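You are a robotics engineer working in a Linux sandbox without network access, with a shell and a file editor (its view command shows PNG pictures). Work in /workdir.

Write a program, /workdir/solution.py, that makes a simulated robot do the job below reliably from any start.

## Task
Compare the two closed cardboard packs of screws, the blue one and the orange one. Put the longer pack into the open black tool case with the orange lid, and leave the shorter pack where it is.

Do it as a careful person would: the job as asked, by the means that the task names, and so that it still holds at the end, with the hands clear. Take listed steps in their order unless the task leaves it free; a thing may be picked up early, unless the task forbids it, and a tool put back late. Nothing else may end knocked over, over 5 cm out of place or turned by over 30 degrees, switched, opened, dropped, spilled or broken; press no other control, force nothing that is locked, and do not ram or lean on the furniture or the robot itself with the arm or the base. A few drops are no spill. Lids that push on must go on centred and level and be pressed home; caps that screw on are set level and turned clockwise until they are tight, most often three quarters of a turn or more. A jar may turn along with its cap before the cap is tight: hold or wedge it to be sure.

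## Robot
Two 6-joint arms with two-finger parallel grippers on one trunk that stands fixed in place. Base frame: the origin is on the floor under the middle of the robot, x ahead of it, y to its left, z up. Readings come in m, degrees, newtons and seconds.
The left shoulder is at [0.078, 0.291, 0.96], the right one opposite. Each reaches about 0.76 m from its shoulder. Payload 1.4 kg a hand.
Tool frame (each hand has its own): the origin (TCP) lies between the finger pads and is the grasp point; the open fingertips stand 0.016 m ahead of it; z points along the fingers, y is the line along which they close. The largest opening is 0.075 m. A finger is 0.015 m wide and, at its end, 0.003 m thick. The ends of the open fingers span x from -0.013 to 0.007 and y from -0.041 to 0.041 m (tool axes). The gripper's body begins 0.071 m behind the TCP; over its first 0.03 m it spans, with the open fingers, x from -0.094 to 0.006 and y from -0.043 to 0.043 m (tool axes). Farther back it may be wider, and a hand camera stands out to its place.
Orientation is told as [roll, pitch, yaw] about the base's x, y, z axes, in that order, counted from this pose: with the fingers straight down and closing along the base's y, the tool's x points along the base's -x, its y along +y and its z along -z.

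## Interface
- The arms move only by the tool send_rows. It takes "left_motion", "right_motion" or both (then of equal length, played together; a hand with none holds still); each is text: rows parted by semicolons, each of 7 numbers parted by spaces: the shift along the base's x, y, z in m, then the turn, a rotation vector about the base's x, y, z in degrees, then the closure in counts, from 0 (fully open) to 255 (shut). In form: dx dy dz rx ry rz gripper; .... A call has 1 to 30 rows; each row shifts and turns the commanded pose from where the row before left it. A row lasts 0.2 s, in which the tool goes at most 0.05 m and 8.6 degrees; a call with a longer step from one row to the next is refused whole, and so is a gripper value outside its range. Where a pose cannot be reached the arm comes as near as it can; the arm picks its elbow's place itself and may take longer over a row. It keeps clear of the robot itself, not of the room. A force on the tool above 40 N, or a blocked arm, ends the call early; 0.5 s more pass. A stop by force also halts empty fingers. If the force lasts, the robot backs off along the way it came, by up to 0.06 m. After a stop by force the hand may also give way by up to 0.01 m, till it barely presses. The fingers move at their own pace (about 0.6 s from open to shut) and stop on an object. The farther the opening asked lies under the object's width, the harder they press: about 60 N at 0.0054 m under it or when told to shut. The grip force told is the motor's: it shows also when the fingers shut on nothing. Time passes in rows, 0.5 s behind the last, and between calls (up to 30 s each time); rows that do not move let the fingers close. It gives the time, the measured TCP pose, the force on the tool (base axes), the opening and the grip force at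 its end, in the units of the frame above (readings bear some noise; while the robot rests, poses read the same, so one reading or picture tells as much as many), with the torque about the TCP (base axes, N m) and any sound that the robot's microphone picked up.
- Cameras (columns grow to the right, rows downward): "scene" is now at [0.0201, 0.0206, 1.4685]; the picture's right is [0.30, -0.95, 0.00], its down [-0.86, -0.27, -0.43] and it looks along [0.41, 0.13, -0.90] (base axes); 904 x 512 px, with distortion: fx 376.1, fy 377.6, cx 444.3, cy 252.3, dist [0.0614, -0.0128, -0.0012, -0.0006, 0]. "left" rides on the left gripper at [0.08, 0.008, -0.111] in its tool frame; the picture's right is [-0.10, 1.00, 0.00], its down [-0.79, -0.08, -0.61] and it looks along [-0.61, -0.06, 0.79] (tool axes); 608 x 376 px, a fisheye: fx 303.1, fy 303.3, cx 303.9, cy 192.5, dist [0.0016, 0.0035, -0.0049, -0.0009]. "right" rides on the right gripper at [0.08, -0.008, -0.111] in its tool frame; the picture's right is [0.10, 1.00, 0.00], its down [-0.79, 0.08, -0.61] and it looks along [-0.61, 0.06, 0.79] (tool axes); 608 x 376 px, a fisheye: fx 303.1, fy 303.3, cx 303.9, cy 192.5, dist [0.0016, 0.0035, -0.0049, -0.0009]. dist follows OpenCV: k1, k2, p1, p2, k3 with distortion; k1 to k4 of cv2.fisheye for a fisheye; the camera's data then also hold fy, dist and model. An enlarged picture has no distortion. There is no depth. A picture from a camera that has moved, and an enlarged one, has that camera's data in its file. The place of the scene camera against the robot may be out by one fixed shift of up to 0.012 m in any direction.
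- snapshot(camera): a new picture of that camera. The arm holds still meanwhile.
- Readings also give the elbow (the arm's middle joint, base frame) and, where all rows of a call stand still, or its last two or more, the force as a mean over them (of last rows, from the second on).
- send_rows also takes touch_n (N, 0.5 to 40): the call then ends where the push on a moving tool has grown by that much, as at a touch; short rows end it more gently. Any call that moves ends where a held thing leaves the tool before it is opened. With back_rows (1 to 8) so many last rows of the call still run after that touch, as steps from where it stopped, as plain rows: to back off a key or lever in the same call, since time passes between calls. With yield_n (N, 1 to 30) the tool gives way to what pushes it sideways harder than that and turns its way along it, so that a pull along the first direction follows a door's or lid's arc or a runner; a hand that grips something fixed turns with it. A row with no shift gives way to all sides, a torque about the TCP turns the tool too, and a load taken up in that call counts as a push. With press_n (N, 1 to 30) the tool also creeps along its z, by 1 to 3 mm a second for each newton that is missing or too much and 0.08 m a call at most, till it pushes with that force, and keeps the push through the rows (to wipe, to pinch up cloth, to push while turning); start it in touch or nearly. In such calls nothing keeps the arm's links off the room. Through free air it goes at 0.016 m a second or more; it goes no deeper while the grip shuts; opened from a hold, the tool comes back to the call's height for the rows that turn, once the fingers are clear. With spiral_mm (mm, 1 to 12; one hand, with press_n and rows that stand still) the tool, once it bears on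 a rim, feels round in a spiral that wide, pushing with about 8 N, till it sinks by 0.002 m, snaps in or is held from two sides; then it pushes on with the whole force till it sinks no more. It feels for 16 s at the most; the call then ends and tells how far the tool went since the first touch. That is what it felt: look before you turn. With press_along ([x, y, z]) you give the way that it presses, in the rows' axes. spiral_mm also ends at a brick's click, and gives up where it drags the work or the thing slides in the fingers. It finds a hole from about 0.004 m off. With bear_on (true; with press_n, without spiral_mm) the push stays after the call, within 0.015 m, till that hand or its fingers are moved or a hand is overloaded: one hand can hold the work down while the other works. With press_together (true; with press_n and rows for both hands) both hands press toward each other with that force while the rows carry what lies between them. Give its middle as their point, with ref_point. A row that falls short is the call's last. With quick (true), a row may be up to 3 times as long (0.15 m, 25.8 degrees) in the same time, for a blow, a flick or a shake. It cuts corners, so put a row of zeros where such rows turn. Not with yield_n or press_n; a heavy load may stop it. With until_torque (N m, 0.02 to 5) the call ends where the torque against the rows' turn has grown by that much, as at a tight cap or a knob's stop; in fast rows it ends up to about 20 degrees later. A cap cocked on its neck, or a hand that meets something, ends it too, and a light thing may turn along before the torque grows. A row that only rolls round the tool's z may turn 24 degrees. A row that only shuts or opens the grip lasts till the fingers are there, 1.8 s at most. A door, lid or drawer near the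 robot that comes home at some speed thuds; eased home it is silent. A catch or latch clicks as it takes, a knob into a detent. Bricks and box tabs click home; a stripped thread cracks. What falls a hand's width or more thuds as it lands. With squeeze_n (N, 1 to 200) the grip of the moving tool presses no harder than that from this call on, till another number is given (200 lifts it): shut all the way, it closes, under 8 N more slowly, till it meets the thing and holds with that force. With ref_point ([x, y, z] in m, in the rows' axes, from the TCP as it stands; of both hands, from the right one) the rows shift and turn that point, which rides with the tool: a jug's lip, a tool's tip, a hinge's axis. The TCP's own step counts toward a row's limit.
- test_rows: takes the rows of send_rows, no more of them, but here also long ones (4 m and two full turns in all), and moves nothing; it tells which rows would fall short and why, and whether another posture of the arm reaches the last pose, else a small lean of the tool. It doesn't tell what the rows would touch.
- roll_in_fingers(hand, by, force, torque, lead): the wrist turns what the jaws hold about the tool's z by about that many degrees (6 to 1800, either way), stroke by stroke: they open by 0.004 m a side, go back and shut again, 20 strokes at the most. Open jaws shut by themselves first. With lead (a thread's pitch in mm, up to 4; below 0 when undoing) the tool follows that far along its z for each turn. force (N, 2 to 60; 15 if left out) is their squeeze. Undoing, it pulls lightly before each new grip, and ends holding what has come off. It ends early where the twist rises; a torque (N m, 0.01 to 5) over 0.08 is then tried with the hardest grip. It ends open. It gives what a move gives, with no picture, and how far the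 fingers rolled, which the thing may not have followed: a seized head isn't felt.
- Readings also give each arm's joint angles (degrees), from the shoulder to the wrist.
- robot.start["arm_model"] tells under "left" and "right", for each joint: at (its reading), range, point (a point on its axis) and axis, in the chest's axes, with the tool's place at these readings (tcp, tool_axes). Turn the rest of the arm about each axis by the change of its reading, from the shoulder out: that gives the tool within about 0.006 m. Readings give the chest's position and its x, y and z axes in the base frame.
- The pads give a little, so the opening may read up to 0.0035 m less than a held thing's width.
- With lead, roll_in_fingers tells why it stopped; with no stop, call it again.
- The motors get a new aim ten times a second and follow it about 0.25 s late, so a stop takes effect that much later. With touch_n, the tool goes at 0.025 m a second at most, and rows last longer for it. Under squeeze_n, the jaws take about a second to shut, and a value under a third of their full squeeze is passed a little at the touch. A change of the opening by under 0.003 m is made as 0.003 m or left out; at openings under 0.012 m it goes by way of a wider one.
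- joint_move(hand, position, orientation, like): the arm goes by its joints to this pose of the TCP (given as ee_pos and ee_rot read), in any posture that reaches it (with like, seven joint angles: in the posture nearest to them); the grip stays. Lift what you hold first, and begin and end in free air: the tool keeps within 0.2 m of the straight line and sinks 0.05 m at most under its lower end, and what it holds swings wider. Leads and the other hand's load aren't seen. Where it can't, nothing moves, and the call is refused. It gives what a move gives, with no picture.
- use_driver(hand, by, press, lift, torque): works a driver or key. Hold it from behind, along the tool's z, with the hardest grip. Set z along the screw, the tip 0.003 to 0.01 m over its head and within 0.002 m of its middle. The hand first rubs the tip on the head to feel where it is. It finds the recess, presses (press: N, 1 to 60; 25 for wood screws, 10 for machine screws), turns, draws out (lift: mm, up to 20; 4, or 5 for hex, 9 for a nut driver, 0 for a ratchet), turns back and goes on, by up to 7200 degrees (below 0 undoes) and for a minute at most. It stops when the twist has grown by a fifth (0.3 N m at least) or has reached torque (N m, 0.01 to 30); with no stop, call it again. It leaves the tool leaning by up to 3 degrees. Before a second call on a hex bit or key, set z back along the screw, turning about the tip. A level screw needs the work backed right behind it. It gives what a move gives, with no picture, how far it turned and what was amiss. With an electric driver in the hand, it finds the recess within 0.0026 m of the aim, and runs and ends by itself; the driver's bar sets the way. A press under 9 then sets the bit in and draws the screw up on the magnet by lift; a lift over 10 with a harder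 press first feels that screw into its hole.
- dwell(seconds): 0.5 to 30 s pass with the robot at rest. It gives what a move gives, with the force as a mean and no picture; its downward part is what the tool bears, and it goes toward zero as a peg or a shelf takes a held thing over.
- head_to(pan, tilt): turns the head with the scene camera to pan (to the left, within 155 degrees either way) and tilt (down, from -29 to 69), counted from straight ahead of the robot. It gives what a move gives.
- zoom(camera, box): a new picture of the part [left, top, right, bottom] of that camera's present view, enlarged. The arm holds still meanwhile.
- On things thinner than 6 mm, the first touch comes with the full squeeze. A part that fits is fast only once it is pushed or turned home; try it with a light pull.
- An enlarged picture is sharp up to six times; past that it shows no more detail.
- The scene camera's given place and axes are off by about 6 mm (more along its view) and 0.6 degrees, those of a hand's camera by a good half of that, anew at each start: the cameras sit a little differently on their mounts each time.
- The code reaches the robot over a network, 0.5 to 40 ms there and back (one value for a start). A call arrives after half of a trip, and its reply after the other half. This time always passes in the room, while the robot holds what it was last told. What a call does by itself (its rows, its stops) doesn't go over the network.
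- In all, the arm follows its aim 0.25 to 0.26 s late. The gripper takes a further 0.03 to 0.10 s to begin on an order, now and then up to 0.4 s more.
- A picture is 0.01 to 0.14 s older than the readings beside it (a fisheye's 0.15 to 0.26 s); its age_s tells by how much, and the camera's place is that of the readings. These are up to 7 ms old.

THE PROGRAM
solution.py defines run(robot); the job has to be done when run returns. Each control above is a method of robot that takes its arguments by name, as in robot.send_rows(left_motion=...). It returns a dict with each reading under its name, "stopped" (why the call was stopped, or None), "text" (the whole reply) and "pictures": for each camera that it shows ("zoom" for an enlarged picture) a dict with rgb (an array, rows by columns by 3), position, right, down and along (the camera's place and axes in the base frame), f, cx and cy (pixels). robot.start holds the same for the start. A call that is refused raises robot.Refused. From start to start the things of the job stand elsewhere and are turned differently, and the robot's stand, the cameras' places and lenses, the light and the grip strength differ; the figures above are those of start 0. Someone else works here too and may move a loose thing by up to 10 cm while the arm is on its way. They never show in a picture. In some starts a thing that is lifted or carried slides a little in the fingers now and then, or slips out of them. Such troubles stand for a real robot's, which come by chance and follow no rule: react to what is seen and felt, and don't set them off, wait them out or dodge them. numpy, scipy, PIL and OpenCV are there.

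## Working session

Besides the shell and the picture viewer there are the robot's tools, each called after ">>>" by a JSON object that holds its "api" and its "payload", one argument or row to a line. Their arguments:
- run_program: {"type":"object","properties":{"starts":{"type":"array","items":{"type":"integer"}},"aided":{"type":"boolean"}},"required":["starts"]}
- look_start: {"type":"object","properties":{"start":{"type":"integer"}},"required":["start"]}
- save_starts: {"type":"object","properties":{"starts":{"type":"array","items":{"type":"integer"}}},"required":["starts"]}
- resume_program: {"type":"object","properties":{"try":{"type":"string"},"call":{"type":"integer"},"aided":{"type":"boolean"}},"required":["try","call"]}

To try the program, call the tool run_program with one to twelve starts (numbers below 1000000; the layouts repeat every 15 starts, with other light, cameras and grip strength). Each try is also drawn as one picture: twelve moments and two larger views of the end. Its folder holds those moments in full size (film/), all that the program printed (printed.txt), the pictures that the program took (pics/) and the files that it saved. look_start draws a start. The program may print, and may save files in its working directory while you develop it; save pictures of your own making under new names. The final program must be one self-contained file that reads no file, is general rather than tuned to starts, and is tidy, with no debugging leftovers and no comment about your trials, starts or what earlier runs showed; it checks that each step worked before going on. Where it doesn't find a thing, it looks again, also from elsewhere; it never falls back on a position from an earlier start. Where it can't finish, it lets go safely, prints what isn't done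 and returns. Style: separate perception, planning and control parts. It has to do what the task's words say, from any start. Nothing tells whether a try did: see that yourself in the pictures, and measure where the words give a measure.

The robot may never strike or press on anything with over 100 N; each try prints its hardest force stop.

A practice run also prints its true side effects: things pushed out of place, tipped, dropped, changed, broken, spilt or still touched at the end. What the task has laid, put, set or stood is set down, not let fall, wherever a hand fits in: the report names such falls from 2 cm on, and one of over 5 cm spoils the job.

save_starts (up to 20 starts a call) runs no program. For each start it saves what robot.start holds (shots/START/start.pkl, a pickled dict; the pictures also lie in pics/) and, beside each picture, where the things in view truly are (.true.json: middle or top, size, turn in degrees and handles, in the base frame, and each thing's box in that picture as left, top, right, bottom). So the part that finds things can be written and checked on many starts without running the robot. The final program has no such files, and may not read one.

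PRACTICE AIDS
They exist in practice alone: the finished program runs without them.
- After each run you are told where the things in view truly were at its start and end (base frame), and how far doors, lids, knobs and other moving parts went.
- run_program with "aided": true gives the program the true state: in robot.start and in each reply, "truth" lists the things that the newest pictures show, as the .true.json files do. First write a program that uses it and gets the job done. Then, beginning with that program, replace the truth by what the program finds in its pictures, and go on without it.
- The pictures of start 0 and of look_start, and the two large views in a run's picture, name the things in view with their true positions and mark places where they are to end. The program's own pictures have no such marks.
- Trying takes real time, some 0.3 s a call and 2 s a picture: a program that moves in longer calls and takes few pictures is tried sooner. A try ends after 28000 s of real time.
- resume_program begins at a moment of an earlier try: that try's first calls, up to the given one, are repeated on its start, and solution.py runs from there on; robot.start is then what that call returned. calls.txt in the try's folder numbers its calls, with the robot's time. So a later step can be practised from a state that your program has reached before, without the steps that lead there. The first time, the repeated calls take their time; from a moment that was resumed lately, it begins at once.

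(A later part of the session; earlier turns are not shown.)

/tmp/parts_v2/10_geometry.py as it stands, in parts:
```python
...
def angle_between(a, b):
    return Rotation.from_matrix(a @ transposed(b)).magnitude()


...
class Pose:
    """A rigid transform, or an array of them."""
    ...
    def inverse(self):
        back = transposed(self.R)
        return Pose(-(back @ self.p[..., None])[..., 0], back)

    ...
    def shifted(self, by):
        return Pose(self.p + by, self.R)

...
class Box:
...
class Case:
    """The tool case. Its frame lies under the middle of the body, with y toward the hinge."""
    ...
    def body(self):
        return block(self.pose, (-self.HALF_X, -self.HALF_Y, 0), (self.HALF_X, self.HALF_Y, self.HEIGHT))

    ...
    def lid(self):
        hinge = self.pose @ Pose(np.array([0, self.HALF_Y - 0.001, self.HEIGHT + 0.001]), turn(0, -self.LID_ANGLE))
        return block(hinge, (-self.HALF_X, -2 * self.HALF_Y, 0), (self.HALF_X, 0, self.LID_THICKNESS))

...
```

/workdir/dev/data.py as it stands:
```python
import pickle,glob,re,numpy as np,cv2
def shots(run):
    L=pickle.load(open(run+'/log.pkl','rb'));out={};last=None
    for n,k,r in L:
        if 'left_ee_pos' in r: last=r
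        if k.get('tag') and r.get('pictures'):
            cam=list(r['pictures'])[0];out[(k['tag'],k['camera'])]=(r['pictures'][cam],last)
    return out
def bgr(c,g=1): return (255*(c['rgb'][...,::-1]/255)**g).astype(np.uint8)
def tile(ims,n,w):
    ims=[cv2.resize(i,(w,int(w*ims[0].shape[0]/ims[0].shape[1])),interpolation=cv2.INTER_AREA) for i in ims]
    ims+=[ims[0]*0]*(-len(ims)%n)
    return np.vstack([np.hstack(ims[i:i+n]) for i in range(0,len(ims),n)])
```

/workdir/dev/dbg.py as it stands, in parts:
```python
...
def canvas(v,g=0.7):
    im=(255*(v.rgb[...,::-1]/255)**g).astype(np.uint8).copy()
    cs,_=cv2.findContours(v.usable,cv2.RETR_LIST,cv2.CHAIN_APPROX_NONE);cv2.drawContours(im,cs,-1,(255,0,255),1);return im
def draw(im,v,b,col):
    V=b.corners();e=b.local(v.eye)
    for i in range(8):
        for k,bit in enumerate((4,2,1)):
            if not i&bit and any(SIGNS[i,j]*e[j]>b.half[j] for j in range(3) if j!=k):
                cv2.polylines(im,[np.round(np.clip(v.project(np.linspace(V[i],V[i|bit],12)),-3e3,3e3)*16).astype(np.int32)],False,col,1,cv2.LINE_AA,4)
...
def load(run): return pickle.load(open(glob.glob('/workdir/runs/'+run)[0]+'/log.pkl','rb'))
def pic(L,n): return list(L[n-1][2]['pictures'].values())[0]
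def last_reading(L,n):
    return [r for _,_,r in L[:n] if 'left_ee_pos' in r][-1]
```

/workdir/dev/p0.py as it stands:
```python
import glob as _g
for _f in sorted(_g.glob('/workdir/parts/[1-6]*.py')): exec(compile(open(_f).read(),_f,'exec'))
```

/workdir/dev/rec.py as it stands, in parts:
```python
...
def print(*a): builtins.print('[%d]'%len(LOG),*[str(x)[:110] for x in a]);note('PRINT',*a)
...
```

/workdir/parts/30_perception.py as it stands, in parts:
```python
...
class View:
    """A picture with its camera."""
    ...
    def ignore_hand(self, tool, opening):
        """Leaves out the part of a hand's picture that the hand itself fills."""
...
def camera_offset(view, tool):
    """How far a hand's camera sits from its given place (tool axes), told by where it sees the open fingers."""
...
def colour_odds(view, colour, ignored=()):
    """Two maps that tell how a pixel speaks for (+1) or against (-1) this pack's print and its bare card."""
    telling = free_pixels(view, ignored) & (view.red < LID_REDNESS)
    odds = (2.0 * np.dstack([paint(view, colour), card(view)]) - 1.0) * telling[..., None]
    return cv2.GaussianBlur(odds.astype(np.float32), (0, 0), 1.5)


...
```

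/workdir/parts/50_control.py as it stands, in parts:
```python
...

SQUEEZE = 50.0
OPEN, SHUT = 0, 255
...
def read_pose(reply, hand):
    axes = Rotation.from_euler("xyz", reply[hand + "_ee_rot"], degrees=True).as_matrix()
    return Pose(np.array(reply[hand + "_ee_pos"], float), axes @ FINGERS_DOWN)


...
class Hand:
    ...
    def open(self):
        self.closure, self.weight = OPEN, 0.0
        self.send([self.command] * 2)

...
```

```bash
cd /workdir && sed -i 's/^SQUEEZE = 50.0/SQUEEZE = 30.0              # newtons; firm enough for the weight, and well under what dents a carton/' parts/50_control.py && cat > dev/t_held.py <<'E'
exec(open('/workdir/dev/dbg.py').read())
def unkeep(x):
    if isinstance(x,tuple) and x and x[0]=='Pose': return Pose(x[1],x[2])
    if isinstance(x,tuple) and x and x[0]=='Box': return Box(unkeep(x[1]),x[2])
    if isinstance(x,tuple) and x and x[0]=='Case': return Case(unkeep(x[1]))
    if isinstance(x,dict): return {k:unkeep(v) for k,v in x.items()}
    if isinstance(x,list): return [unkeep(v) for v in x]
    return x
def held_cases(run):
    S,L,N=load(run)
    for n in N:
        if n[0]!='held_pack': continue
        k=n[1];res=unkeep(n[2]);colour,tool,pack=unkeep(n[3]);cam=L[k-1][1]['camera']
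        v=View(pic(L,k));v.camera=unkeep(n[4][0]);v.ignore_hand(tool,last_reading(L,k)[cam+'_opening'])
        t=[x for x in (L[k-1][2].get('truth') or []) if x['name']=='screw box' and max(x['size'])>0.1]
        yield k,v,colour,tool,pack,res,t[0] if t else None
if __name__=='__main__':
    ims=[]
    for run,ks in (('030_start113',(31,)),('030_start105',None),('030_start106',None)):
        for k,v,colour,tool,pack,res,t in held_cases(run):
            ang=np.degrees(angle_between(res.pose.R,pack.pose.R)) if res is not None else -1
            if (ks and k in ks) or (not ks and (ang>30 or (run.endswith('106') and k<40))):
                im=canvas(v);draw(im,v,pack,(0,255,0))
                if res is not None: draw(im,v,res,(0,0,255))
                o=colour_odds(v,colour);od=np.dstack([0*o[...,0],(o[...,1]>0)*255,(o[...,0]>0)*255]).astype(np.uint8)
                ims.append(np.hstack([im,od]));print(run,k,ang,t and (t['tilt'],t['yaw']))
    cv2.imwrite('/tmp/h.png',np.vstack(ims))
E
python dev/t_held.py
```

```text
030_start113 31 56.185493853584234 (1, -45.0)
030_start105 146 56.44422990077384 (1, 50.0)
030_start106 26 2.010008923737456 (0, -45.0)
030_start106 35 0.13935329978688088 (1, -31.0)
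```

View /tmp/h.png

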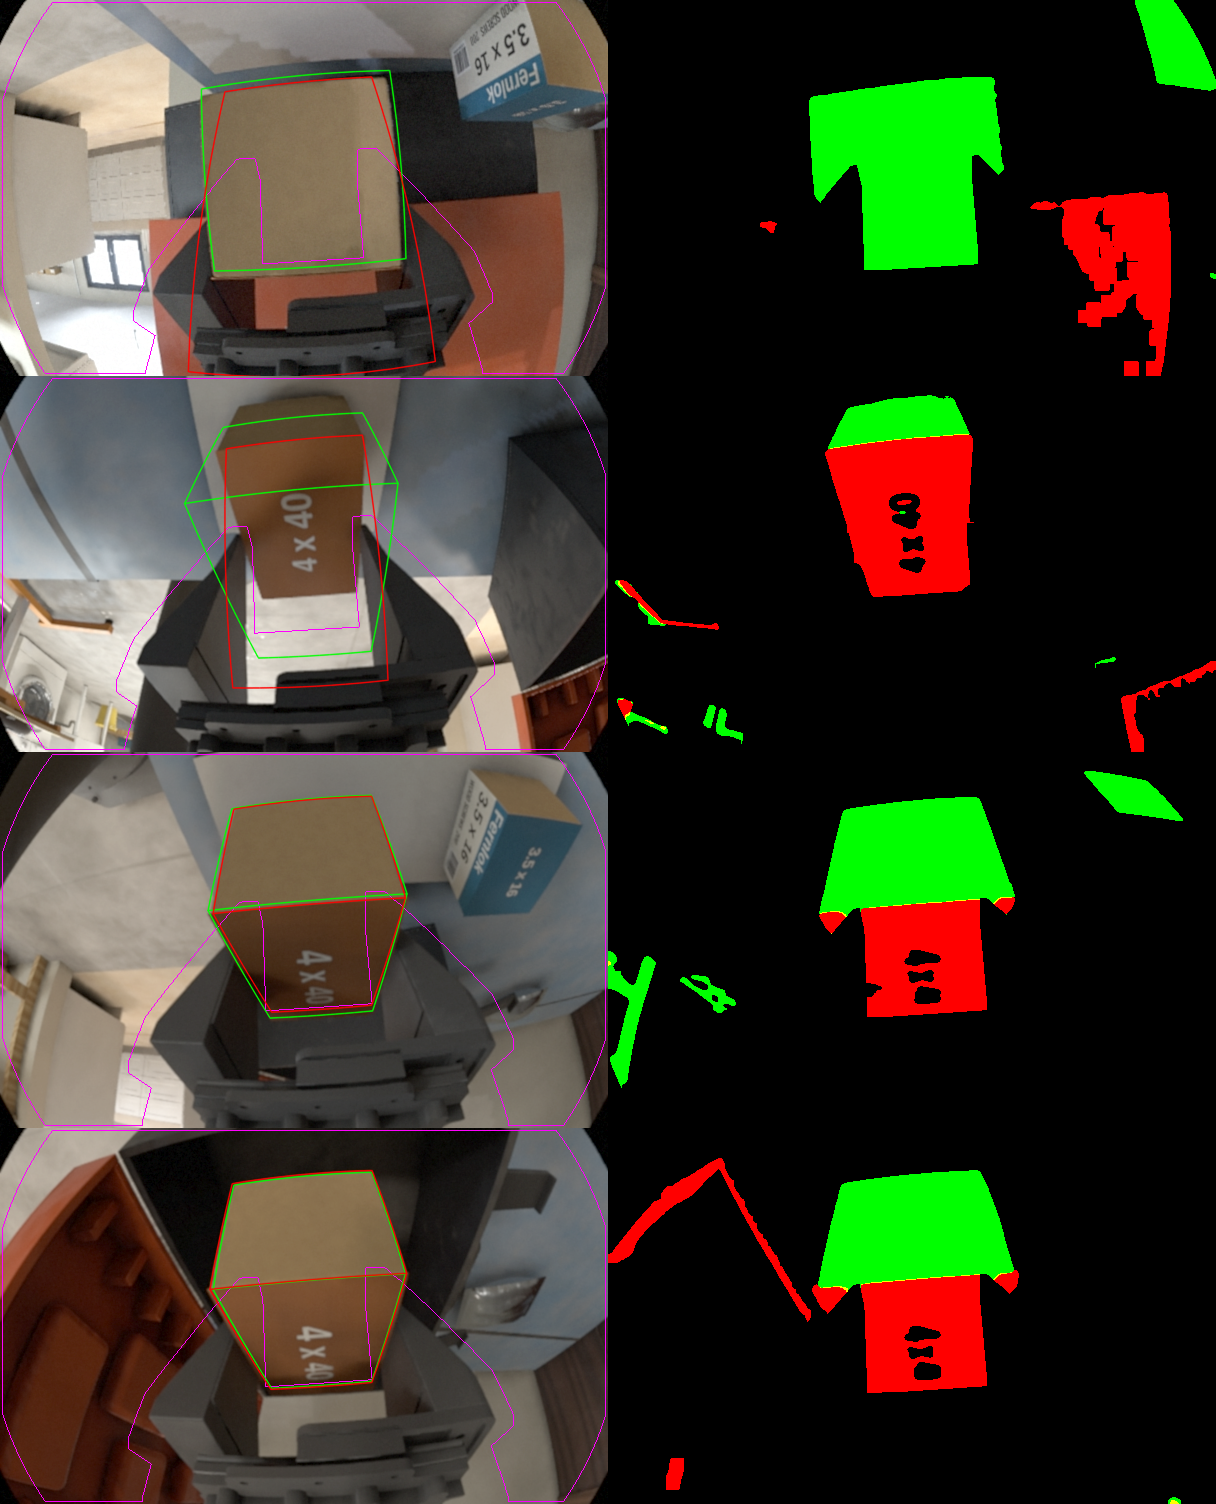

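```bash
cd /workdir && grep -v "plan_route\|refit_case\|locate_pack.*blue\|find_case" runs/030_start105/debug.txt | awk -F'[][]' '$2>=26 && $2<=100' | sed 's/lag \[[^]]*\] //' | cut -c1-190 | head -130
```

```text
[26] held_pack 0.0s grip [ 0.4 -0.4  7.3] -> [ 1.7 -0.9  7.1] turned 0.5
[26] register 0.2s shift [-1.  -0.3  2.1] twist [-0.1  0.1  0.2] case [ 713.1 -137.5  448.4] 154.0 support ['0 0.00', '132 0.94']
[27]       TRUTH ('screw box', 0.101) [443. 147. 545.] 49.0 1
[27]    send l 24 q79,83 tcp [447.7 147.3 547.9] miss [ 1.7 -0.9 -1.2] W5.4 Fz -8 op 58.5 46N  
[28]    send l 3 q79,83 tcp [447.9 147.3 547.7] miss [ 1.5 -0.9 -1. ] W4.8 Fz -7 op 58.5 46N  
[29] held_pack 0.1s grip [ 1.7 -0.9  7.1] -> [ 1.9 -0.4  5.9] turned 3.9
[29] register 0.1s shift [-0.9  0.5 -0.9] twist [-0.1 -0.1 -0. ] case [ 711.8 -136.6  446.9] 154.0 support ['36 0.58', '0 0.00']
[30]       TRUTH ('screw box', 0.101) [444. 146. 543.] 50.0 2
[30]    send l 4 q81,80 tcp [447.9 145.6 545.4] miss [1.7 0.2 0. ] W4.8 Fz -0 op 58.5 47N  
[31]       TRUTH ('screw box', 0.101) [446. 146. 527.] 50.0 2
[31]    send l 5 q84,77 tcp [450.3 145.9 529.2] miss [-0.7 -0.1 -0.8] W4.8 Fz -2 op 58.5 47N  
[32]       TRUTH ('screw box', 0.101) [446. 146. 510.] 50.0 2
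[32]    send l 5 q88,74 tcp [450.1 145.4 512.3] miss [-0.5  0.4 -0.9] W4.8 Fz -1 op 58.5 46N  
[33]       TRUTH ('screw box', 0.101) [446. 147. 505.] 50.0 2
[33]    send l 3 q89,73 tcp [450.1 146.5 507.7] miss [-0.5 -0.7 -0.1] W4.8 Fz -1 op 58.5 47N  
[34]       TRUTH ('screw box', 0.101) [445. 147. 500.] 50.0 2
[34]    send l 3 q90,72 tcp [448.8 146.  502.6] miss [ 0.8 -0.2  0.4] W4.8 Fz -1 op 58.5 47N  
[35]    send l 3 q90,71 tcp [448.5 145.6 500.8] miss [ 1.1  0.2 -2.5] W4.8 Fz 2 op 58.5 47N  
[36]       TRUTH ('screw box', 0.101) [448. 146. 499.] 50.0 2
[36]    send l 3 q91,69 tcp [451.6 145.9 500.6] miss [-2.  -0.1 -6.9] W4.8 Fz 3 op 58.5 47N  
[37]    send l 3 q91,68 tcp [451.7 144.3 500.7] miss [ -2.1   1.5 -11.7] W4.8 Fz 8 op 58.5 47N  
[38]    send l 5 q91,68 tcp [451.4 144.6 500.9] miss [ 0.4 -0.6 -0.2] W0.0 Fz 1 op 58.5 47N  
[39]       TRUTH ('screw box', 0.101) [448. 146. 497.] 50.0 0
[39]    send l 2 q91,68 tcp [451.8 144.5 501.7] miss [-0.  -0.5 -1. ] W0.0 Fz 1 op 74.7 0N  
[40]    send l 4 q89,70 tcp [451.6 144.4 510.9] miss [0.2 0.1 0.8] W0.0 Fz -4 op 74.7 0N  
[41]    send l 4 q87,72 tcp [452.3 144.4 519.6] miss [-0.5  0.1  2.1] W0.0 Fz -4 op 74.7 0N  
[42]    send l 4 q85,74 tcp [450.6 144.7 530.2] miss [ 1.2 -0.2  1.5] W0.0 Fz -4 op 74.7 0N  
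[43]    send l 4 q83,76 tcp [451.9 144.8 540.1] miss [-0.1 -0.3  1.6] W0.0 Fz -4 op 74.7 0N  
[44]    send l 4 q81,77 tcp [452.  144.2 549.9] miss [-0.2  0.3  1.8] W0.0 Fz -4 op 74.7 0N  
[45]    send l 5 q78,80 tcp [451.2 145.2 566.8] miss [ 0.6 -0.7  0.1] W0.0 Fz -3 op 74.7 0N  
[46] register 0.5s shift [ 0.4  0.5 -1.7] twist [-0.5  0.1 -0. ] case [ 712.4 -137.4  445.3] 154.1 support ['39 0.62', '58 0.90', '125 1.00']
[46] locate_pack 0.0s orange [452.4 145.9 490.5] yaw -130.8 lean 0.3 moved [-0.   0.1 -0.1] sup 0.97 sh 0.78
[47]    send l 16 q15,90 tcp [347.1 434.5 968. ] miss [ 0.8 -0.3 -1.7] W0.0 Fz 1 op 74.7 0N  
[47] choose_plan 5.7s right case=True margin 14.0 grip [10.6 -0.  13.9] tilt 48 goal [597.4 -97.7 494.8] yaw 159 lean 15
[49]    send r 18 q75,70 tcp [409.7  94.2 622.9] miss [-0.5  0.3 -1.4] W0.0 Fz 2 op 75.0 0N  
[50] register 0.5s shift [-2.2 23.2  7.5] twist [-0.9  2.9 -2.6] case [ 709.8 -112.8  452.6] 154.1 support ['56 0.32', '72 0.82', '86 0.99']
[50] locate_pack 0.0s orange [449.8 169.6 498.6] yaw -130.8 lean 0.2 moved [ 0.1 -0.1  0.1] sup 0.99 sh 0.62
[50] choose_plan 6.4s left case=False margin 14.0 grip [ 0.1 -0.   6.1] tilt 12 goal [449.8 169.6 498.3] yaw -129 lean 0
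[51]    send r 19 q14,90 tcp [ 346.5 -435.   970. ] miss [ 1.4  0.8 -3.7] W0.0 Fz 1 op 75.0 0N  
[52]    send l 14 q62,96 tcp [429.6 149.5 629.7] miss [ 2.5 -0.2  2.2] W0.0 Fz 2 op 74.7 0N  
[53] register 0.5s shift [  2.9 -20.8 -10.8] twist [0.3 0.1 0.2] case [ 713.  -134.9  441.9] 154.2 support ['45 0.69', '66 0.85', '90 0.99']
[53] locate_pack 0.0s orange [452.8 147.7 487. ] yaw -130.8 lean 0.4 moved [-0.   0.1 -0.1] sup 0.99 sh 0.82
[53] choose_plan 11.6s left case=False margin 14.0 grip [-0.1  0.   6.1] tilt 11 goal [452.8 147.7 486.7] yaw -132 lean 0
[54]    send l 4 q77,84 tcp [442.1 137.3 559.6] miss [ 1.8 -0.2  0.9] W0.0 Fz 3 op 74.7 0N  
[55] register 0.4s shift [ 0.6 -0.7  2.3] twist [-0.1 -0.3 -0.1] case [ 714.3 -133.5  444.7] 154.0 support ['44 0.84', '54 0.72', '125 1.00']
[55] locate_pack 0.0s orange [452.4 145.2 490.3] yaw -130.8 lean 0.5 moved [-0.1 -0.   0.2] sup 0.98 sh 0.69
[56]    send l 4 q79,81 tcp [445.6 136.7 552.1] miss [-0.3 -0.3 -0.2] W0.0 Fz 3 op 74.7 0N  
[57]    send l 3 q81,80 tcp [447.4 137.8 545. ] miss [-1.1 -0.2 -0.8] W0.0 Fz 3 op 74.7 0N  
[58] register 0.5s shift [1.  1.6 0.4] twist [-0.2 -0.1 -0.3] case [ 715.8 -131.6  445.1] 154.0 support ['42 0.81', '48 0.56', '136 1.00']
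[58] locate_pack 0.0s orange [453.  147.  490.9] yaw -130.7 lean 0.5 moved [-0.  -0.   0.1] sup 0.99 sh 0.69
[59]    send l 4 q83,78 tcp [446.2 140.2 536.6] miss [1.8 0.4 0.5] W0.0 Fz 2 op 74.7 0N  
[60]    send l 4 q84,76 tcp [447.  142.9 530. ] miss [ 2.  -1.1 -0.9] W0.0 Fz 3 op 74.7 0N  
[61]    send l 4 q86,74 tcp [450.9 142.9 521.8] miss [-0.9  0.2 -0.7] W0.0 Fz 3 op 74.7 0N  
[62]    send l 4 q88,73 tcp [451.7 144.7 513.3] miss [-0.7 -0.3 -0.2] W0.0 Fz 3 op 74.7 0N  
[63]    send l 4 q90,71 tcp [451.8 145.1 504.9] miss [0.3 0.6 0.1] W0.0 Fz 3 op 74.7 0N  
[64]    send l 4 q91,69 tcp [451.6 147.3 496.6] miss [ 1.5 -0.3  0.4] W0.0 Fz 4 op 74.7 0N  
[65]    send l 5 q91,69 tcp [452.4 147.5 496.3] miss [-0.2 -0.3  0.6] W0.0 Fz 2 op 58.5 47N  
[66]       TRUTH ('screw box', 0.101) [449. 146. 546.] 50.0 0
[66]    send l 7 q81,78 tcp [455.3 147.4 547.1] miss [-2.9  0.1 -0.8] W5.4 Fz -9 op 58.5 46N  
[67] held_pack 0.1s grip [ 0.7 -1.3  5.7] -> [ 0.  -0.5  7.2] turned 0.4
[67] register 0.1s shift [ 0.9 -0.3  0.7] twist [-0.   0.1 -0.1] case [ 717.2 -132.   446.1] 154.0 support ['37 0.92', '0 0.00']
[68]    send l 3 q81,79 tcp [455.1 148.  545.3] miss [-2.7  0.  -1.4] W5.2 Fz -3 op 58.5 46N  
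[69] held_pack 0.1s grip [ 0.  -0.5  7.2] -> [-0.  -0.4  7.1] turned 0.1
[69] register 0.1s shift [-0.3  0.  -0.4] twist [-0.2 -0.1 -0. ] case [ 716.8 -131.9  445.6] 154.0 support ['38 0.89', '0 0.00']
[70]    send l 3 q81,78 tcp [455.1 147.7 545.6] miss [-2.6  0.3 -1.8] W5.2 Fz -2 op 58.5 46N  
[71]       TRUTH ('screw box', 0.101) [447. 148. 527.] 49.0 1
[71]    send l 5 q84,77 tcp [452.2 147.6 527.7] miss [ 0.3  0.4 -0. ] W5.2 Fz -1 op 58.5 47N  
[72]       TRUTH ('screw box', 0.101) [447. 148. 510.] 49.0 1
[72]    send l 5 q88,74 tcp [452.6 149.2 510.2] miss [-0.1 -1.2 -0.4] W5.2 Fz -1 op 58.5 47N  
[73]       TRUTH ('screw box', 0.101) [447. 149. 505.] 49.0 1
[73]    send l 3 q89,72 tcp [451.5 147.9 504.9] miss [1.  0.1 0.7] W5.2 Fz -1 op 58.5 47N  
[74]       TRUTH ('screw box', 0.101) [448. 148. 501.] 49.0 1
[74]    send l 3 q90,71 tcp [453.7 148.7 501.2] miss [-1.2 -0.7 -0.2] W5.2 Fz 0 op 58.5 47N  
[75]       TRUTH ('screw box', 0.101) [448. 148. 497.] 49.0 1
[75]    send l 3 q91,70 tcp [453.3 146.8 497.5] miss [-0.8  1.2 -1.1] W5.2 Fz -1 op 58.5 46N  
[76]    send l 3 q91,69 tcp [453.7 148.  496.5] miss [-1.2  0.  -4.7] W5.2 Fz 5 op 58.5 47N  
[77]    send l 3 q92,68 tcp [453.6 146.8 496.6] miss [-1.1  1.2 -9.4] W5.2 Fz 6 op 58.5 47N  
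[78]    send l 5 q92,69 tcp [453.5 147.1 496.7] miss [-0.2 -0.5 -0.3] W0.0 Fz -1 op 58.5 47N  
[79]    send l 2 q92,69 tcp [453.7 147.6 496.9] miss [-0.4 -1.  -0.5] W0.0 Fz 1 op 74.7 0N  
[80]    send l 4 q89,71 tcp [453.7 147.7 507.4] miss [ 0.  -0.1 -0.5] W0.0 Fz -4 op 74.7 0N  
[81]    send l 4 q87,73 tcp [451.1 148.5 515.9] miss [ 2.6 -0.9  1. ] W0.0 Fz -4 op 74.7 0N  
[82]    send l 4 q85,75 tcp [453.7 146.9 527.3] miss [ 0.   0.7 -0.4] W0.0 Fz -4 op 74.7 0N  
[83]    send l 4 q83,77 tcp [452.4 147.3 536.8] miss [1.3 0.3 0.1] W0.0 Fz -1 op 74.7 0N  
[84]    send l 4 q81,78 tcp [454.6 148.4 546.4] miss [-0.9 -0.8  0.5] W0.0 Fz -3 op 74.7 0N  
[85]    send l 5 q78,81 tcp [453.4 146.5 565.9] miss [ 0.3  1.1 -0.3] W0.0 Fz -5 op 74.7 0N  
[86] register 0.5s shift [-0.2 -1.2  0.4] twist [-0.2 -0.1  0.2] case [ 716.3 -133.7  445.9] 154.1 support ['42 0.74', '60 0.73', '127 0.99']
[86] locate_pack 0.0s orange [453.8 146.2 491. ] yaw -131.8 lean 0.2 moved [-0.   0.   0.1] sup 0.99 sh 0.79
[87]    send l 16 q15,90 tcp [348.3 435.1 967.8] miss [-0.4 -0.9 -1.5] W0.0 Fz 1 op 74.7 0N  
[87] choose_plan 5.6s right case=True margin 14.0 grip [12.  -0.  13.9] tilt 49 goal [604.3 -92.9 495.9] yaw 164 lean 16
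[88]    send r 18 q74,74 tcp [409.3  95.4 619.7] miss [-1.2 -0.3  2.3] W0.0 Fz 4 op 75.0 0N  
[89] register 0.5s shift [-3.9 22.9  8.8] twist [ 0.3  0.6 -0.1] case [ 713.3 -111.3  455.1] 154.1 support ['55 0.98', '72 0.82', '89 1.00']
[89] locate_pack 0.0s orange [449.7 170.9 500.4] yaw -132.1 lean 0.1 moved [ 0.2 -0.  -0.1] sup 0.99 sh 0.62
[89] choose_plan 6.7s left case=False margin 14.0 grip [ 0.1 -0.   6.1] tilt 12 goal [449.7 170.9 500.3] yaw -127 lean 0
[90]    send r 19 q15,90 tcp [ 347.6 -434.6  968.2] miss [ 0.3  0.4 -1.9] W0.0 Fz -0 op 75.0 0N  
[91]    send l 14 q62,97 tcp [431.4 151.6 633.9] miss [ 0.6 -0.2 -0.1] W0.0 Fz 2 op 74.7 0N  
[92] register 0.4s shift [  4.7 -22.2 -12.6] twist [-0.  -0.1 -0.1] case [ 717.7 -133.   442.4] 154.2 support ['50 0.64', '66 0.85', '87 0.99']
[92] locate_pack 0.0s orange [454.8 147.6 487. ] yaw -132.1 lean 0.3 moved [ 0.1  0.1 -0.2] sup 0.99 sh 0.82
[92] choose_plan 5.8s left case=False margin 14.0 grip [-0.2  0.   6.1] tilt 11 goal [454.8 147.6 486.7] yaw -130 lean 0
[93]    send l 4 q77,83 tcp [442.8 137.7 561.6] miss [ 2.9 -0.5 -1.2] W0.0 Fz 4 op 74.7 0N  
[94] register 0.4s shift [-0.7 -0.9  2.3] twist [-0. -0.  0.] case [ 716.6 -133.9  445. ] 154.2 support ['46 0.80', '56 0.75', '125 1.00']
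[94] locate_pack 0.0s orange [454.  146.5 490.4] yaw -132.0 lean 0.2 moved [-0.1 -0.1  0.2] sup 1.00 sh 0.67
[95]    send l 4 q80,80 tcp [447.3 137.9 551.9] miss [-0.8 -0.   1.1] W0.0 Fz 2 op 74.7 0N  
[96]    send l 4 q82,79 tcp [448.7 137.9 543.6] miss [-1.   1.3  0.7] W0.0 Fz 2 op 74.7 0N  
[97] register 0.5s shift [0.2 1.4 0.6] twist [-0.  -0.1 -0.2] case [ 716.7 -132.2  445.8] 154.1 support ['43 0.77', '50 0.62', '136 1.00']
[97] locate_pack 0.0s orange [454.4 148.2 491. ] yaw -131.9 lean 0.2 moved [-0. -0.  0.] sup 1.00 sh 0.69
[98]    send l 4 q83,78 tcp [448.  143.1 535.2] miss [ 1.3 -0.8  1. ] W0.0 Fz 3 op 74.7 0N  
[99]    send l 4 q84,76 tcp [448.8 144.9 527.8] miss [ 1.5 -1.4  0.6] W0.0 Fz 3 op 74.7 0N  
[100]    send l 4 q86,74 tcp [451.2 144.6 520.3] miss [0.2 0.1 0.3] W0.0 Fz 2 op 74.7 0N  
```

```bash
cd /workdir && grep -v "plan_route\|refit_case\|locate_pack.*blue\|find_case" runs/030_start105/debug.txt | awk -F'[][]' '($2>=126 && $2<=132) || ($2>=143 && $2<=168) || ($2>=200 && $2<=227)' | sed 's/lag \[[^]]*\] //' | cut -c1-170 | head -100
```

```text
[126]    send l 16 q15,89 tcp [349.1 436.5 967.8] miss [-1.2 -2.3 -1.5] W0.0 Fz 0 op 74.7 0N  
[126] choose_plan 5.7s right case=True margin 14.0 grip [12. -0. 14.] tilt 50 goal [606.2 -91.3 497.3] yaw 166 lean 17
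[127]    send r 18 q74,75 tcp [410.4  92.6 621.4] miss [1.2 3.9 0.7] W0.0 Fz 4 op 75.0 0N  
[128] register 0.5s shift [-3.2 21.3  8.2] twist [-0.2 -0.  -0.1] case [ 714.5 -111.6  454.9] 154.2 support ['52 1.00', '69 0.83', '86 1.00']
[128] locate_pack 0.0s orange [452.  171.9 499.5] yaw -130.8 lean 0.1 moved [ 0.1  0.  -0.1] sup 1.00 sh 0.61
[128] choose_plan 6.0s left case=False margin 14.0 grip [-0.2  0.   6.2] tilt 11 goal [452.  171.9 499.4] yaw -124 lean 0
[129]    send r 19 q15,90 tcp [ 348.2 -434.   967.5] miss [-0.3 -0.2 -1.2] W0.0 Fz 0 op 75.0 0N  
[130]    send l 14 q62,95 tcp [434.3 153.  633.5] miss [ 1.2 -0.5 -0.4] W0.0 Fz 2 op 74.7 0N  
[131] register 0.5s shift [  4.1 -22.5 -11.6] twist [-0.  -0.1  0. ] case [ 718.4 -133.7  443.1] 154.2 support ['45 0.69', '66 0.83', '84 0.99']
[131] locate_pack 0.0s orange [456.5 148.2 487.1] yaw -130.8 lean 0.2 moved [ 0.   0.1 -0.2] sup 1.00 sh 0.80
[131] choose_plan 12.8s left case=False margin 14.0 grip [0.  0.  6.1] tilt 11 goal [456.5 148.2 486.9] yaw 49 lean 0
[132]    send l 27 q79,79 tcp [464.  157.7 561.3] miss [ 1.1  0.1 -0.6] W0.0 Fz 2 op 74.7 0N  
[143]    send l 4 q91,70 tcp [444.6 146.9 496.1] miss [ 1.8 -1.   0.6] W0.0 Fz 4 op 74.7 0N  
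[144]    send l 5 q91,70 tcp [447.  145.9 496.3] miss [-1.6  0.7  0.5] W0.0 Fz 0 op 58.5 47N  
[145]       TRUTH ('screw box', 0.101) [448. 146. 503.] 50.0 1
[145]    send l 7 q81,78 tcp [448.5 145.4 547.6] miss [-1.5  0.5 -1.3] W5.4 Fz -8 op 58.2 47N  
[146] held_pack 0.0s grip [ 0.5 -2.   5.5] -> [-1.4 -1.5 11.7] turned 56.4
[146] register 0.1s shift [0.8 0.3 1.1] twist [ 0.1  0.  -0.1] case [ 711.3 -131.4  447.4] 154.2 support ['76 0.87', '0 0.00']
[147]       TRUTH ('screw box', 0.101) [462. 147. 502.] 139.0 6
[147]    send l 24 q83,110 tcp [452.4 153.3 541.2] miss [-5.7  1.5 -5.8] W4.7 Fz -2 op 58.2 46N  
[148]    send l 3 q83,110 tcp [452.2 153.4 540.8] miss [-5.5  1.4 -5.4] W3.2 Fz -2 op 58.2 46N  
[149] held_pack 0.1s None
[149] register 0.2s shift [ 0.7 -1.2 -1.1] twist [-0.4 -0.2  0.3] case [ 712.4 -132.2  445.4] 154.2 support ['20 0.70', '138 0.64']
[150]       TRUTH ('screw box', 0.101) [457. 149. 499.] 138.0 3
[150]    send l 3 q82,110 tcp [449.5 152.4 539.1] miss [-2.8  2.4 -3.7] W3.2 Fz -6 op 58.2 46N  
[151]       TRUTH ('screw box', 0.101) [469. 143. 497.] 138.0 0
[151]    send l 5 q85,107 tcp [460.3 148.6 534.8] miss [-13.6   6.2 -14.5] W3.2 Fz 10 op 58.2 46N  
[151] PRINT Setback: the resting place is not clear
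[153]       TRUTH ('screw box', 0.101) [461. 148. 497.] 138.0 0
[153]    send l 5 q86,110 tcp [453.4 153.3 535.5] miss [ 7.  -4.7  9.3] W3.2 Fz -1 op 58.2 46N  
[154]       TRUTH ('screw box', 0.101) [456. 151. 497.] 138.0 0
[154]    send l 4 q85,111 tcp [447.8 154.4 536.3] miss [12.6 -5.8 18.5] W3.2 Fz -8 op 58.2 46N  
[155]       TRUTH ('screw box', 0.101) [453. 152. 497.] 138.0 0
[155]    send l 4 q81,111 tcp [470.1 148.3 560.1] miss [-0.1  0.4  0.2] W0.0 Fz -1 op 18.6 0N stopped in row 5 (left hand): the held thing left the tool; the commanded po
[155] PRINT Setback: the left arm stopped in row 5 (left hand): the held thing left the tool; the commanded pose is now the measured one
[157]    send l 2 q81,111 tcp [470.  148.3 560. ] miss [0.  0.4 0.3] W0.0 Fz -1 op 75.0 0N  
[159]    send l 18 q15,90 tcp [345.9 434.5 966.3] miss [ 2.  -0.3  0. ] W0.0 Fz -1 op 75.0 0N  
[163] locate_pack 2.2s orange [454.8 150.7 482.5] yaw 137.2 lean 0.5 moved [-24.8   8.8 -14.6] sup 0.97 sh 0.65
[163] choose_plan 6.0s left case=False margin 14.0 grip [ 0.1 -0.   9.7] tilt 12 goal [454.8 150.7 482.1] yaw -125 lean 0
[164]    send l 14 q64,96 tcp [436.8 170.6 617.7] miss [-0.4 -1.4  1.9] W0.0 Fz 3 op 75.0 0N  
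[165] register 0.4s shift [ 1.6 -2.   3.7] twist [ 0.1 -1.4  0.3] case [ 713.7 -133.6  448.3] 154.2 support ['26 0.62', '102 0.85', '98 1.00']
[165] locate_pack 0.0s orange [456.5 147.4 488.9] yaw 137.4 lean 0.3 moved [-0.1  0.2  0.5] sup 1.00 sh 0.86
[165] choose_plan 6.1s left case=False margin 14.0 grip [-0.1  0.   6.2] tilt 11 goal [456.5 147.4 488.7] yaw -131 lean 0
[166]    send l 4 q77,85 tcp [443.8 159.  562.3] miss [ 3.  -2.2  0.1] W0.0 Fz 3 op 75.0 0N  
[167] register 0.5s shift [-0.8 -0.3  0.7] twist [ 0.1 -0.1  0.1] case [ 712.9 -133.5  448.7] 154.2 support ['18 0.78', '123 0.99', '123 1.00']
[167] locate_pack 0.0s orange [454.9 146.8 491. ] yaw 137.4 lean 0.3 moved [-0.   0.1  0.2] sup 0.97 sh 0.89
[168]    send l 3 q78,82 tcp [447.1 153.8 556.4] miss [-0.9  1.4  0.6] W0.0 Fz 3 op 75.0 0N  
[200]    send l 5 q76,83 tcp [457.3 147.2 570.7] miss [-0.1  0.5 -0.4] W0.0 Fz -2 op 74.7 0N  
[201] register 0.4s shift [-1.  -0.5  0.9] twist [-0.4 -0.  -0.2] case [ 709.9 -130.9  449.9] 154.1 support ['43 0.88', '82 0.73', '119 0.99']
[201] locate_pack 0.0s orange [456.4 147.7 492.1] yaw -131.5 lean 0.8 moved [-1.   0.3  1.8] sup 0.99 sh 0.75
[202]    send l 16 q15,90 tcp [347.2 435.6 968.3] miss [ 0.7 -1.4 -2. ] W0.0 Fz 0 op 74.7 0N  
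[202] choose_plan 4.8s right case=True margin 14.0 grip [11.1 -0.  14. ] tilt 43 goal [594.  -90.9 497. ] yaw 159 lean 12
[203]    send r 18 q75,74 tcp [414.7  94.5 621.8] miss [-2.4  1.6  1.3] W0.0 Fz 3 op 75.0 0N  
[204] register 0.5s shift [-1.8 20.8  7.8] twist [ 0.3 -0.2  0.4] case [ 709.  -112.1  457.7] 154.2 support ['51 1.00', '72 0.83', '89 1.00']
[204] locate_pack 0.0s orange [453.8 171.  500.1] yaw -131.6 lean 0.5 moved [ 0.1  0.1 -0.3] sup 1.00 sh 0.61
[204] choose_plan 6.3s left case=False margin 14.0 grip [ 0.  -0.   6.1] tilt 11 goal [453.8 171.  499.6] yaw -127 lean 0
[205]    send r 19 q15,90 tcp [ 348.9 -434.1  965.6] miss [-1.  -0.1  0.7] W0.0 Fz 1 op 75.0 0N  
[206]    send l 14 q62,96 tcp [437.  150.2 634.8] miss [0.  0.9 0.6] W0.0 Fz 2 op 74.7 0N  
[207] register 0.6s shift [  5.3 -20.4 -10.1] twist [-0.9 -0.9 -0.4] case [ 714.8 -132.5  447.7] 154.1 support ['49 0.67', '66 0.82', '111 0.98']
[207] locate_pack 0.0s orange [456.  148.1 491. ] yaw -131.6 lean 0.2 moved [-2.5 -0.1  1.8] sup 0.86 sh 0.82
[207] choose_plan 6.7s left case=False margin 14.0 grip [ 0.1 -0.   6.1] tilt 12 goal [456.  148.1 490.8] yaw -132 lean 0
[208]    send l 4 q76,84 tcp [444.6 138.  569.5] miss [ 2.5 -0.2  0.7] W0.0 Fz 3 op 74.7 0N  
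[209] register 0.4s shift [ 0.2  1.2 -1.6] twist [-0.1 -0.1 -0.7] case [ 714.9 -132.3  446. ] 154.1 support ['46 0.87', '58 0.55', '116 0.84']
[209] locate_pack 1.2s orange [449.8 150.1 502.1] yaw -131.0 lean 1.1 moved [-8.1  0.3 12.8] sup 0.78 sh 0.70
[209] PRINT Setback: the pack has moved
[210]    send l 16 q15,90 tcp [348.2 435.3 965.3] miss [-0.3 -1.1  1. ] W0.0 Fz 1 op 74.7 0N  
[214] locate_pack 0.0s orange [450.3 145.5 501.3] yaw -132.0 lean 0.8 moved [ 0.6 -4.6 -0.7] sup 0.71 sh 0.68
[214] choose_plan 5.2s right case=True margin 14.0 grip [12. -0. 14.] tilt 49 goal [603.9 -91.4 496.5] yaw 165 lean 16
[215]    send r 18 q72,76 tcp [404.9  94.4 629.4] miss [-1.9  1.4  2.9] W0.0 Fz 2 op 75.0 0N  
[216] register 0.5s shift [ 1.3 20.2  3. ] twist [-0.8  0.9 -0.4] case [ 716.3 -112.2  449.6] 154.1 support ['55 1.00', '56 0.79', '86 0.95']
[216] locate_pack 1.1s orange [453.1 169.1 498.3] yaw -132.3 lean 0.7 moved [ 1.5  2.5 -4.5] sup 1.00 sh 0.61
[216] choose_plan 6.5s left case=False margin 13.7 grip [-0.1  0.   6.1] tilt 11 goal [453.1 169.1 497.6] yaw -117 lean 0
[217]    send r 18 q15,90 tcp [ 349.1 -435.   964.3] miss [-1.2  0.8  2. ] W0.0 Fz 1 op 75.0 0N  
[218]    send l 14 q60,95 tcp [438.7 153.9 650.4] miss [ 0.5 -0.6 -0. ] W0.0 Fz 2 op 74.7 0N  
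[219] register 0.5s shift [ 12.1  -5.  -11.6] twist [-1.9 -0.8 -3.9] case [ 728.  -117.1  437.6] 154.1 support ['42 0.48', '69 0.67', '94 0.72']
[219] locate_pack 1.1s orange None
[219] PRINT Setback: the pack is not where it was
[220]    send l 14 q15,90 tcp [348.4 434.2 964.7] miss [-0.5  0.   1.6] W0.0 Fz -2 op 74.7 0N  
[224] locate_pack 0.0s orange [466.5 161.  484.9] yaw -132.0 lean 0.5 moved [-0.  -2.4 -1.4] sup 0.90 sh 0.72
[224] choose_plan 1.6s left case=True margin 6.6 grip [ 0.  -0.   6.1] tilt 49 goal [592.9 -57.9 476. ] yaw 115 lean 4
[225]    send l 16 q85,56 tcp [466.7  77.3 649.7] miss [ 0.8 -0.1  3.3] W0.0 Fz -1 op 74.7 0N  
[226] register 0.2s None
[226] locate_pack 0.0s orange None
[226] PRINT Setback: the pack is not where it was
[227]    send l 16 q15,90 tcp [348.5 436.1 967. ] miss [-0.6 -1.9 -0.7] W0.0 Fz 1 op 74.7 0N  
```

```bash
cd /workdir && cat > dev/t_loc.py <<'E'
exec(open('/workdir/dev/t_held.py').read().split("if __name__")[0])
def loc_cases(run):
    S,L,N=load(run)
    for n in N:
        if n[0]!='locate_pack': continue
        k=n[1];res=unkeep(n[2]);colour,last,case,other,radius=unkeep(n[3]);cam=L[k-1][1]['camera']
        v=View(pic(L,k));v.camera=unkeep(n[4][0])
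        if cam!='scene':
            r=last_reading(L,k);v0=View(pic(L,k));t0=read_pose(r,cam);t=v.camera@v0.camera.inverse()@t0
            v.ignore_hand(t.shifted(-t.R@camera_offset(v0,t0)) if r[cam+'_opening']>0.074 else t,r[cam+'_opening'])
        yield k,v,colour,last,case,other,radius,res
if __name__=='__main__':
    ims=[]
    for k,v,colour,last,case,other,radius,res in loc_cases(sys.argv[1]):
        if str(k) in sys.argv[2:] and colour=='orange':
            im=canvas(v);draw(im,v,last,(0,255,0));draw(im,v,case.body(),(255,255,0));draw(im,v,other,(255,255,0))
            if res is not None: draw(im,v,res,(0,0,255))
            o=colour_odds(v,colour,[case.lid(),other]);od=np.dstack([0*o[...,0],(o[...,1]>0)*255,(o[...,0]>0)*255]).astype(np.uint8)
            ims.append(cv2.resize(np.hstack([im,od]),(1216,376)))
    cv2.imwrite('/tmp/h.png',np.vstack(ims))
E
python dev/t_loc.py 030_start105 209 219 226
```

```text
(no output)
```

View /tmp/h.png

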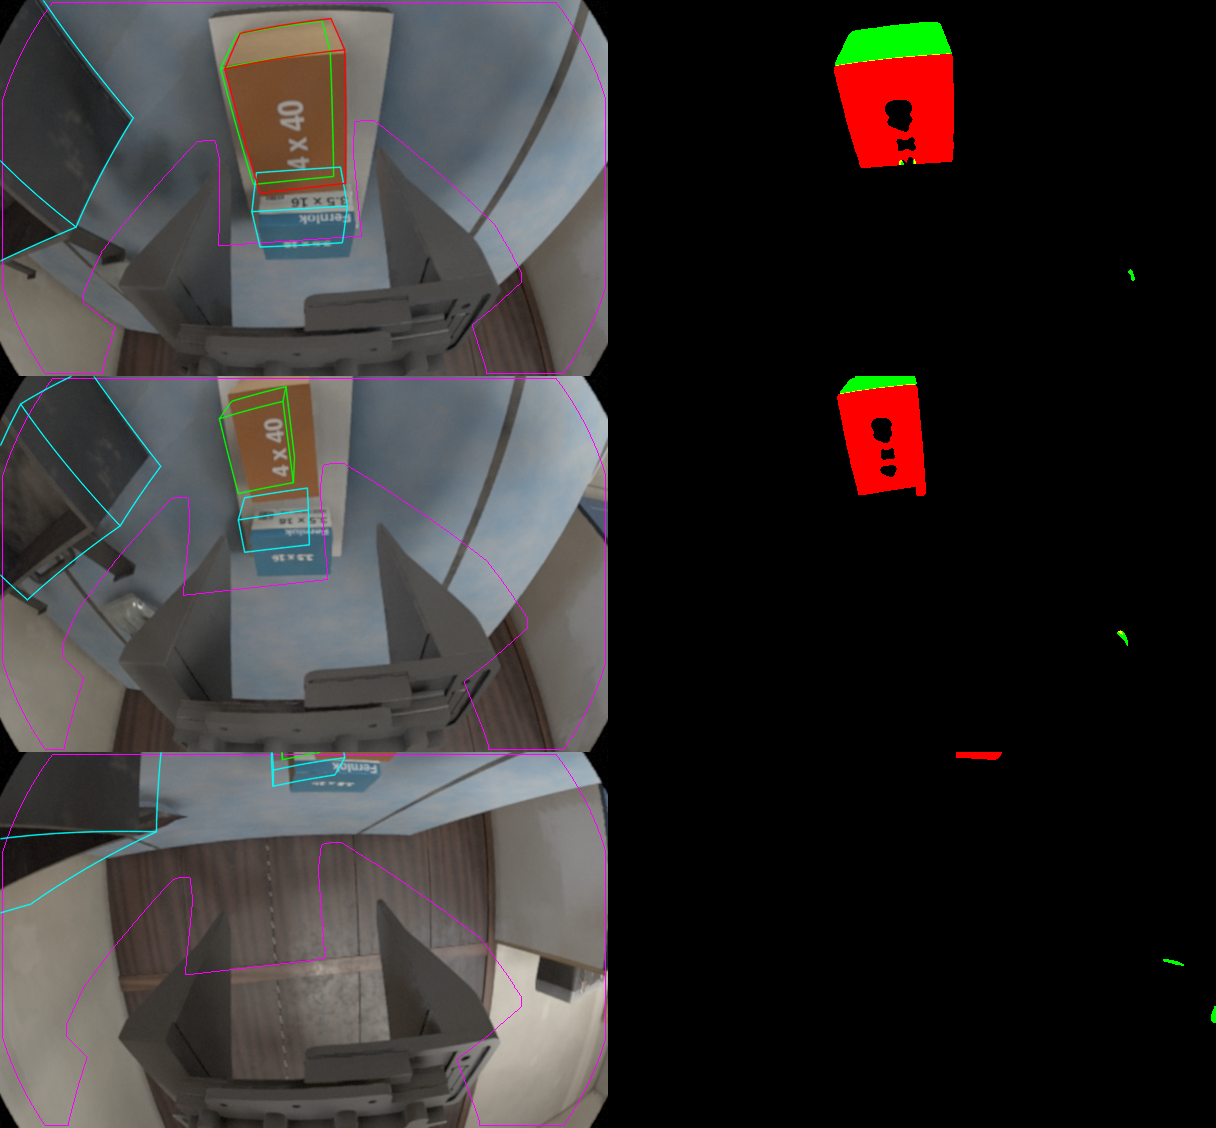

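```bash
cd /workdir && grep -h "measure_pack" runs/030_*/debug.txt | grep -v None | sed 's/.*s \(blue\|orange\)/\1/' | sort | cut -c1-90; python - <<'E'
exec(open('/workdir/dev/t_held.py').read().split("if __name__")[0])
S,L,N=load('030_start105');last=None
for n in N:
    if n[0]=='locate_pack' and n[3][0]=='orange' and n[2] is not None:
        h=tuple((n[2][2]*2e3).round(1))
        if h!=last: print(n[1],h)
        last=h
E
```

```text
blue [377.8 329.9 520.6] yaw 135.2 lean 0.0 size [84.7 60.2 48.5]
blue [394.3 405.8 489.5] yaw 134.7 lean 0.0 size [85.9 60.8 54.2]
blue [418.3 310.1 482.3] yaw 134.8 lean 0.0 size [85.8 60.8 50.8]
blue [455.4 396.  486.3] yaw 135.9 lean 0.0 size [84.6 59.9 53.7]
blue [458.1 333.3 503. ] yaw 135.3 lean 0.0 size [84.5 58.2 51.9]
blue [476.7 247.5 495.1] yaw 134.9 lean 0.0 size [84.3 59.  50.8]
blue [477.1 392.  500.4] yaw 135.0 lean 0.0 size [85.1 61.  53.6]
blue [493.5 293.8 500.1] yaw 133.9 lean 0.0 size [84.9 60.6 53.3]
blue [532.  298.4 505.8] yaw 134.1 lean 0.0 size [84.5 59.5 51.5]
blue [552.6 239.2 477.8] yaw 134.2 lean 0.0 size [85.9 59.8 51.9]
blue [560.  229.6 497. ] yaw 134.5 lean 0.0 size [84.1 59.9 50.4]
blue [586.5 137.8 477.5] yaw 134.8 lean 0.0 size [86.2 60.2 51.9]
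orange [288.2 240.2 516.9] yaw 135.2 lean 0.0 size [101.5  60.8  56. ]
orange [303.1 315.9 487.7] yaw 134.8 lean 0.0 size [103.1  61.5  58. ]
orange [327.8 218.6 478.3] yaw 135.0 lean 0.0 size [103.3  61.6  58.9]
orange [368.1 306.2 484.3] yaw 135.8 lean 0.0 size [101.4  60.3  57.8]
orange [368.6 243.4 500.7] yaw 135.1 lean 0.0 size [101.4  60.5  56.7]
orange [387.2 157.4 492.4] yaw 134.9 lean 0.0 size [101.4  60.5  56.2]
orange [387.6 301.8 499.2] yaw 135.0 lean 0.0 size [101.8  60.9  55.8]
orange [403.1 205.1 498.3] yaw 133.9 lean 0.0 size [102.1  60.7  57.1]
orange [442.3 209.1 503.3] yaw 134.3 lean 0.0 size [102.1  60.5  56.4]
orange [461.3 148.2 474.7] yaw 134.2 lean 0.0 size [103.4  61.4  58.1]
orange [471.8 139.  494.2] yaw 134.9 lean 0.0 size [102.2  60.6  56.1]
orange [496.8  44.8 473.7] yaw 134.9 lean 0.0 size [103.6  60.9  59.3]
12 (np.float64(103.4), np.float64(61.4), np.float64(58.1))
```

```bash
cd /workdir && python - <<'E'
exec(open('/workdir/dev/t_held.py').read().split("if __name__")[0])
S,L,N=load('030_start105');ims=[]
for k in (55,94,207,209):
    r=last_reading(L,k);p=pic(L,k);print(k,r['left_ee_pos'],r['left_ee_rot'],r['left_joint angles'],p['position'],p.get('age_s'))
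    t=[x for x in L[k-1][2]['truth'] if x['name']=='screw box'];print([(x['centre'],x.get('box') or x.get('picture_box') or x) for x in t][0])
    ims.append(p['rgb'][...,::-1])
for n in N:
    if n[0]=='register' and n[1] in (55,94,207,209):
        c=unkeep(n[4][0]);t=unkeep(n[3])[0];print(n[1],c.p*1e3,(t.inverse()@c).p*1e3, np.degrees(angle_between(t.R,read_pose(last_reading(L,n[1]),'left').R)))
cv2.imwrite('/tmp/h.png',np.vstack([np.hstack(ims[:2]),np.hstack(ims[2:])]))
E
```

```text
55 [0.4421, 0.1373, 0.5596] [-0.3, -11.2, 51.7] [21.6, 77.2, 0.0, 84.2, 15.0, 100.6, 72.9] [0.373 0.065 0.653] 0.182
([0.448, 0.146, 0.497], {'name': 'screw box', 'centre': [0.448, 0.146, 0.497], 'size': [0.101, 0.06, 0.058], 'yaw': 50.0, 'tilt': 0, 'foot_top_z': [0.468, 0.526]})
94 [0.4428, 0.1377, 0.5616] [0.2, -11.2, 50.8] [21.6, 77.2, 0.0, 83.4, 16.1, 100.8, 72.1] [0.374 0.065 0.654] 0.186
([0.449, 0.147, 0.497], {'name': 'screw box', 'centre': [0.449, 0.147, 0.497], 'size': [0.101, 0.06, 0.058], 'yaw': 49.0, 'tilt': 0, 'foot_top_z': [0.468, 0.526]})
207 [0.437, 0.1502, 0.6348] [-0.5, -11.3, 51.3] [20.2, 62.1, 0.0, 95.5, 18.3, 100.5, 71.1] [0.368 0.078 0.727] 0.162
([0.453, 0.147, 0.497], {'name': 'screw box', 'centre': [0.453, 0.147, 0.497], 'size': [0.101, 0.06, 0.058], 'yaw': -131.0, 'tilt': 0, 'foot_top_z': [0.468, 0.526]})
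209 [0.4446, 0.138, 0.5695] [0.4, -11.7, 51.5] [21.7, 75.9, 0.0, 83.9, 17.2, 101.3, 72.9] [0.377 0.064 0.662] 0.16
([0.453, 0.147, 0.497], {'name': 'screw box', 'centre': [0.453, 0.147, 0.497], 'size': [0.101, 0.06, 0.058], 'yaw': -131.0, 'tilt': 0, 'foot_top_z': [0.468, 0.526]})
55 [370.576  67.954 652.141] [  78.524    9.597 -110.415] 2.650535342968806
94 [370.056  70.089 654.326] [  78.524    9.597 -110.415] 3.0187085613532094
207 [363.881  81.891 728.313] [  79.056   10.64  -112.723] 2.964625179164255
209 [369.181  69.608 664.729] [  80.179   12.824 -117.561] 3.310284276915663
```

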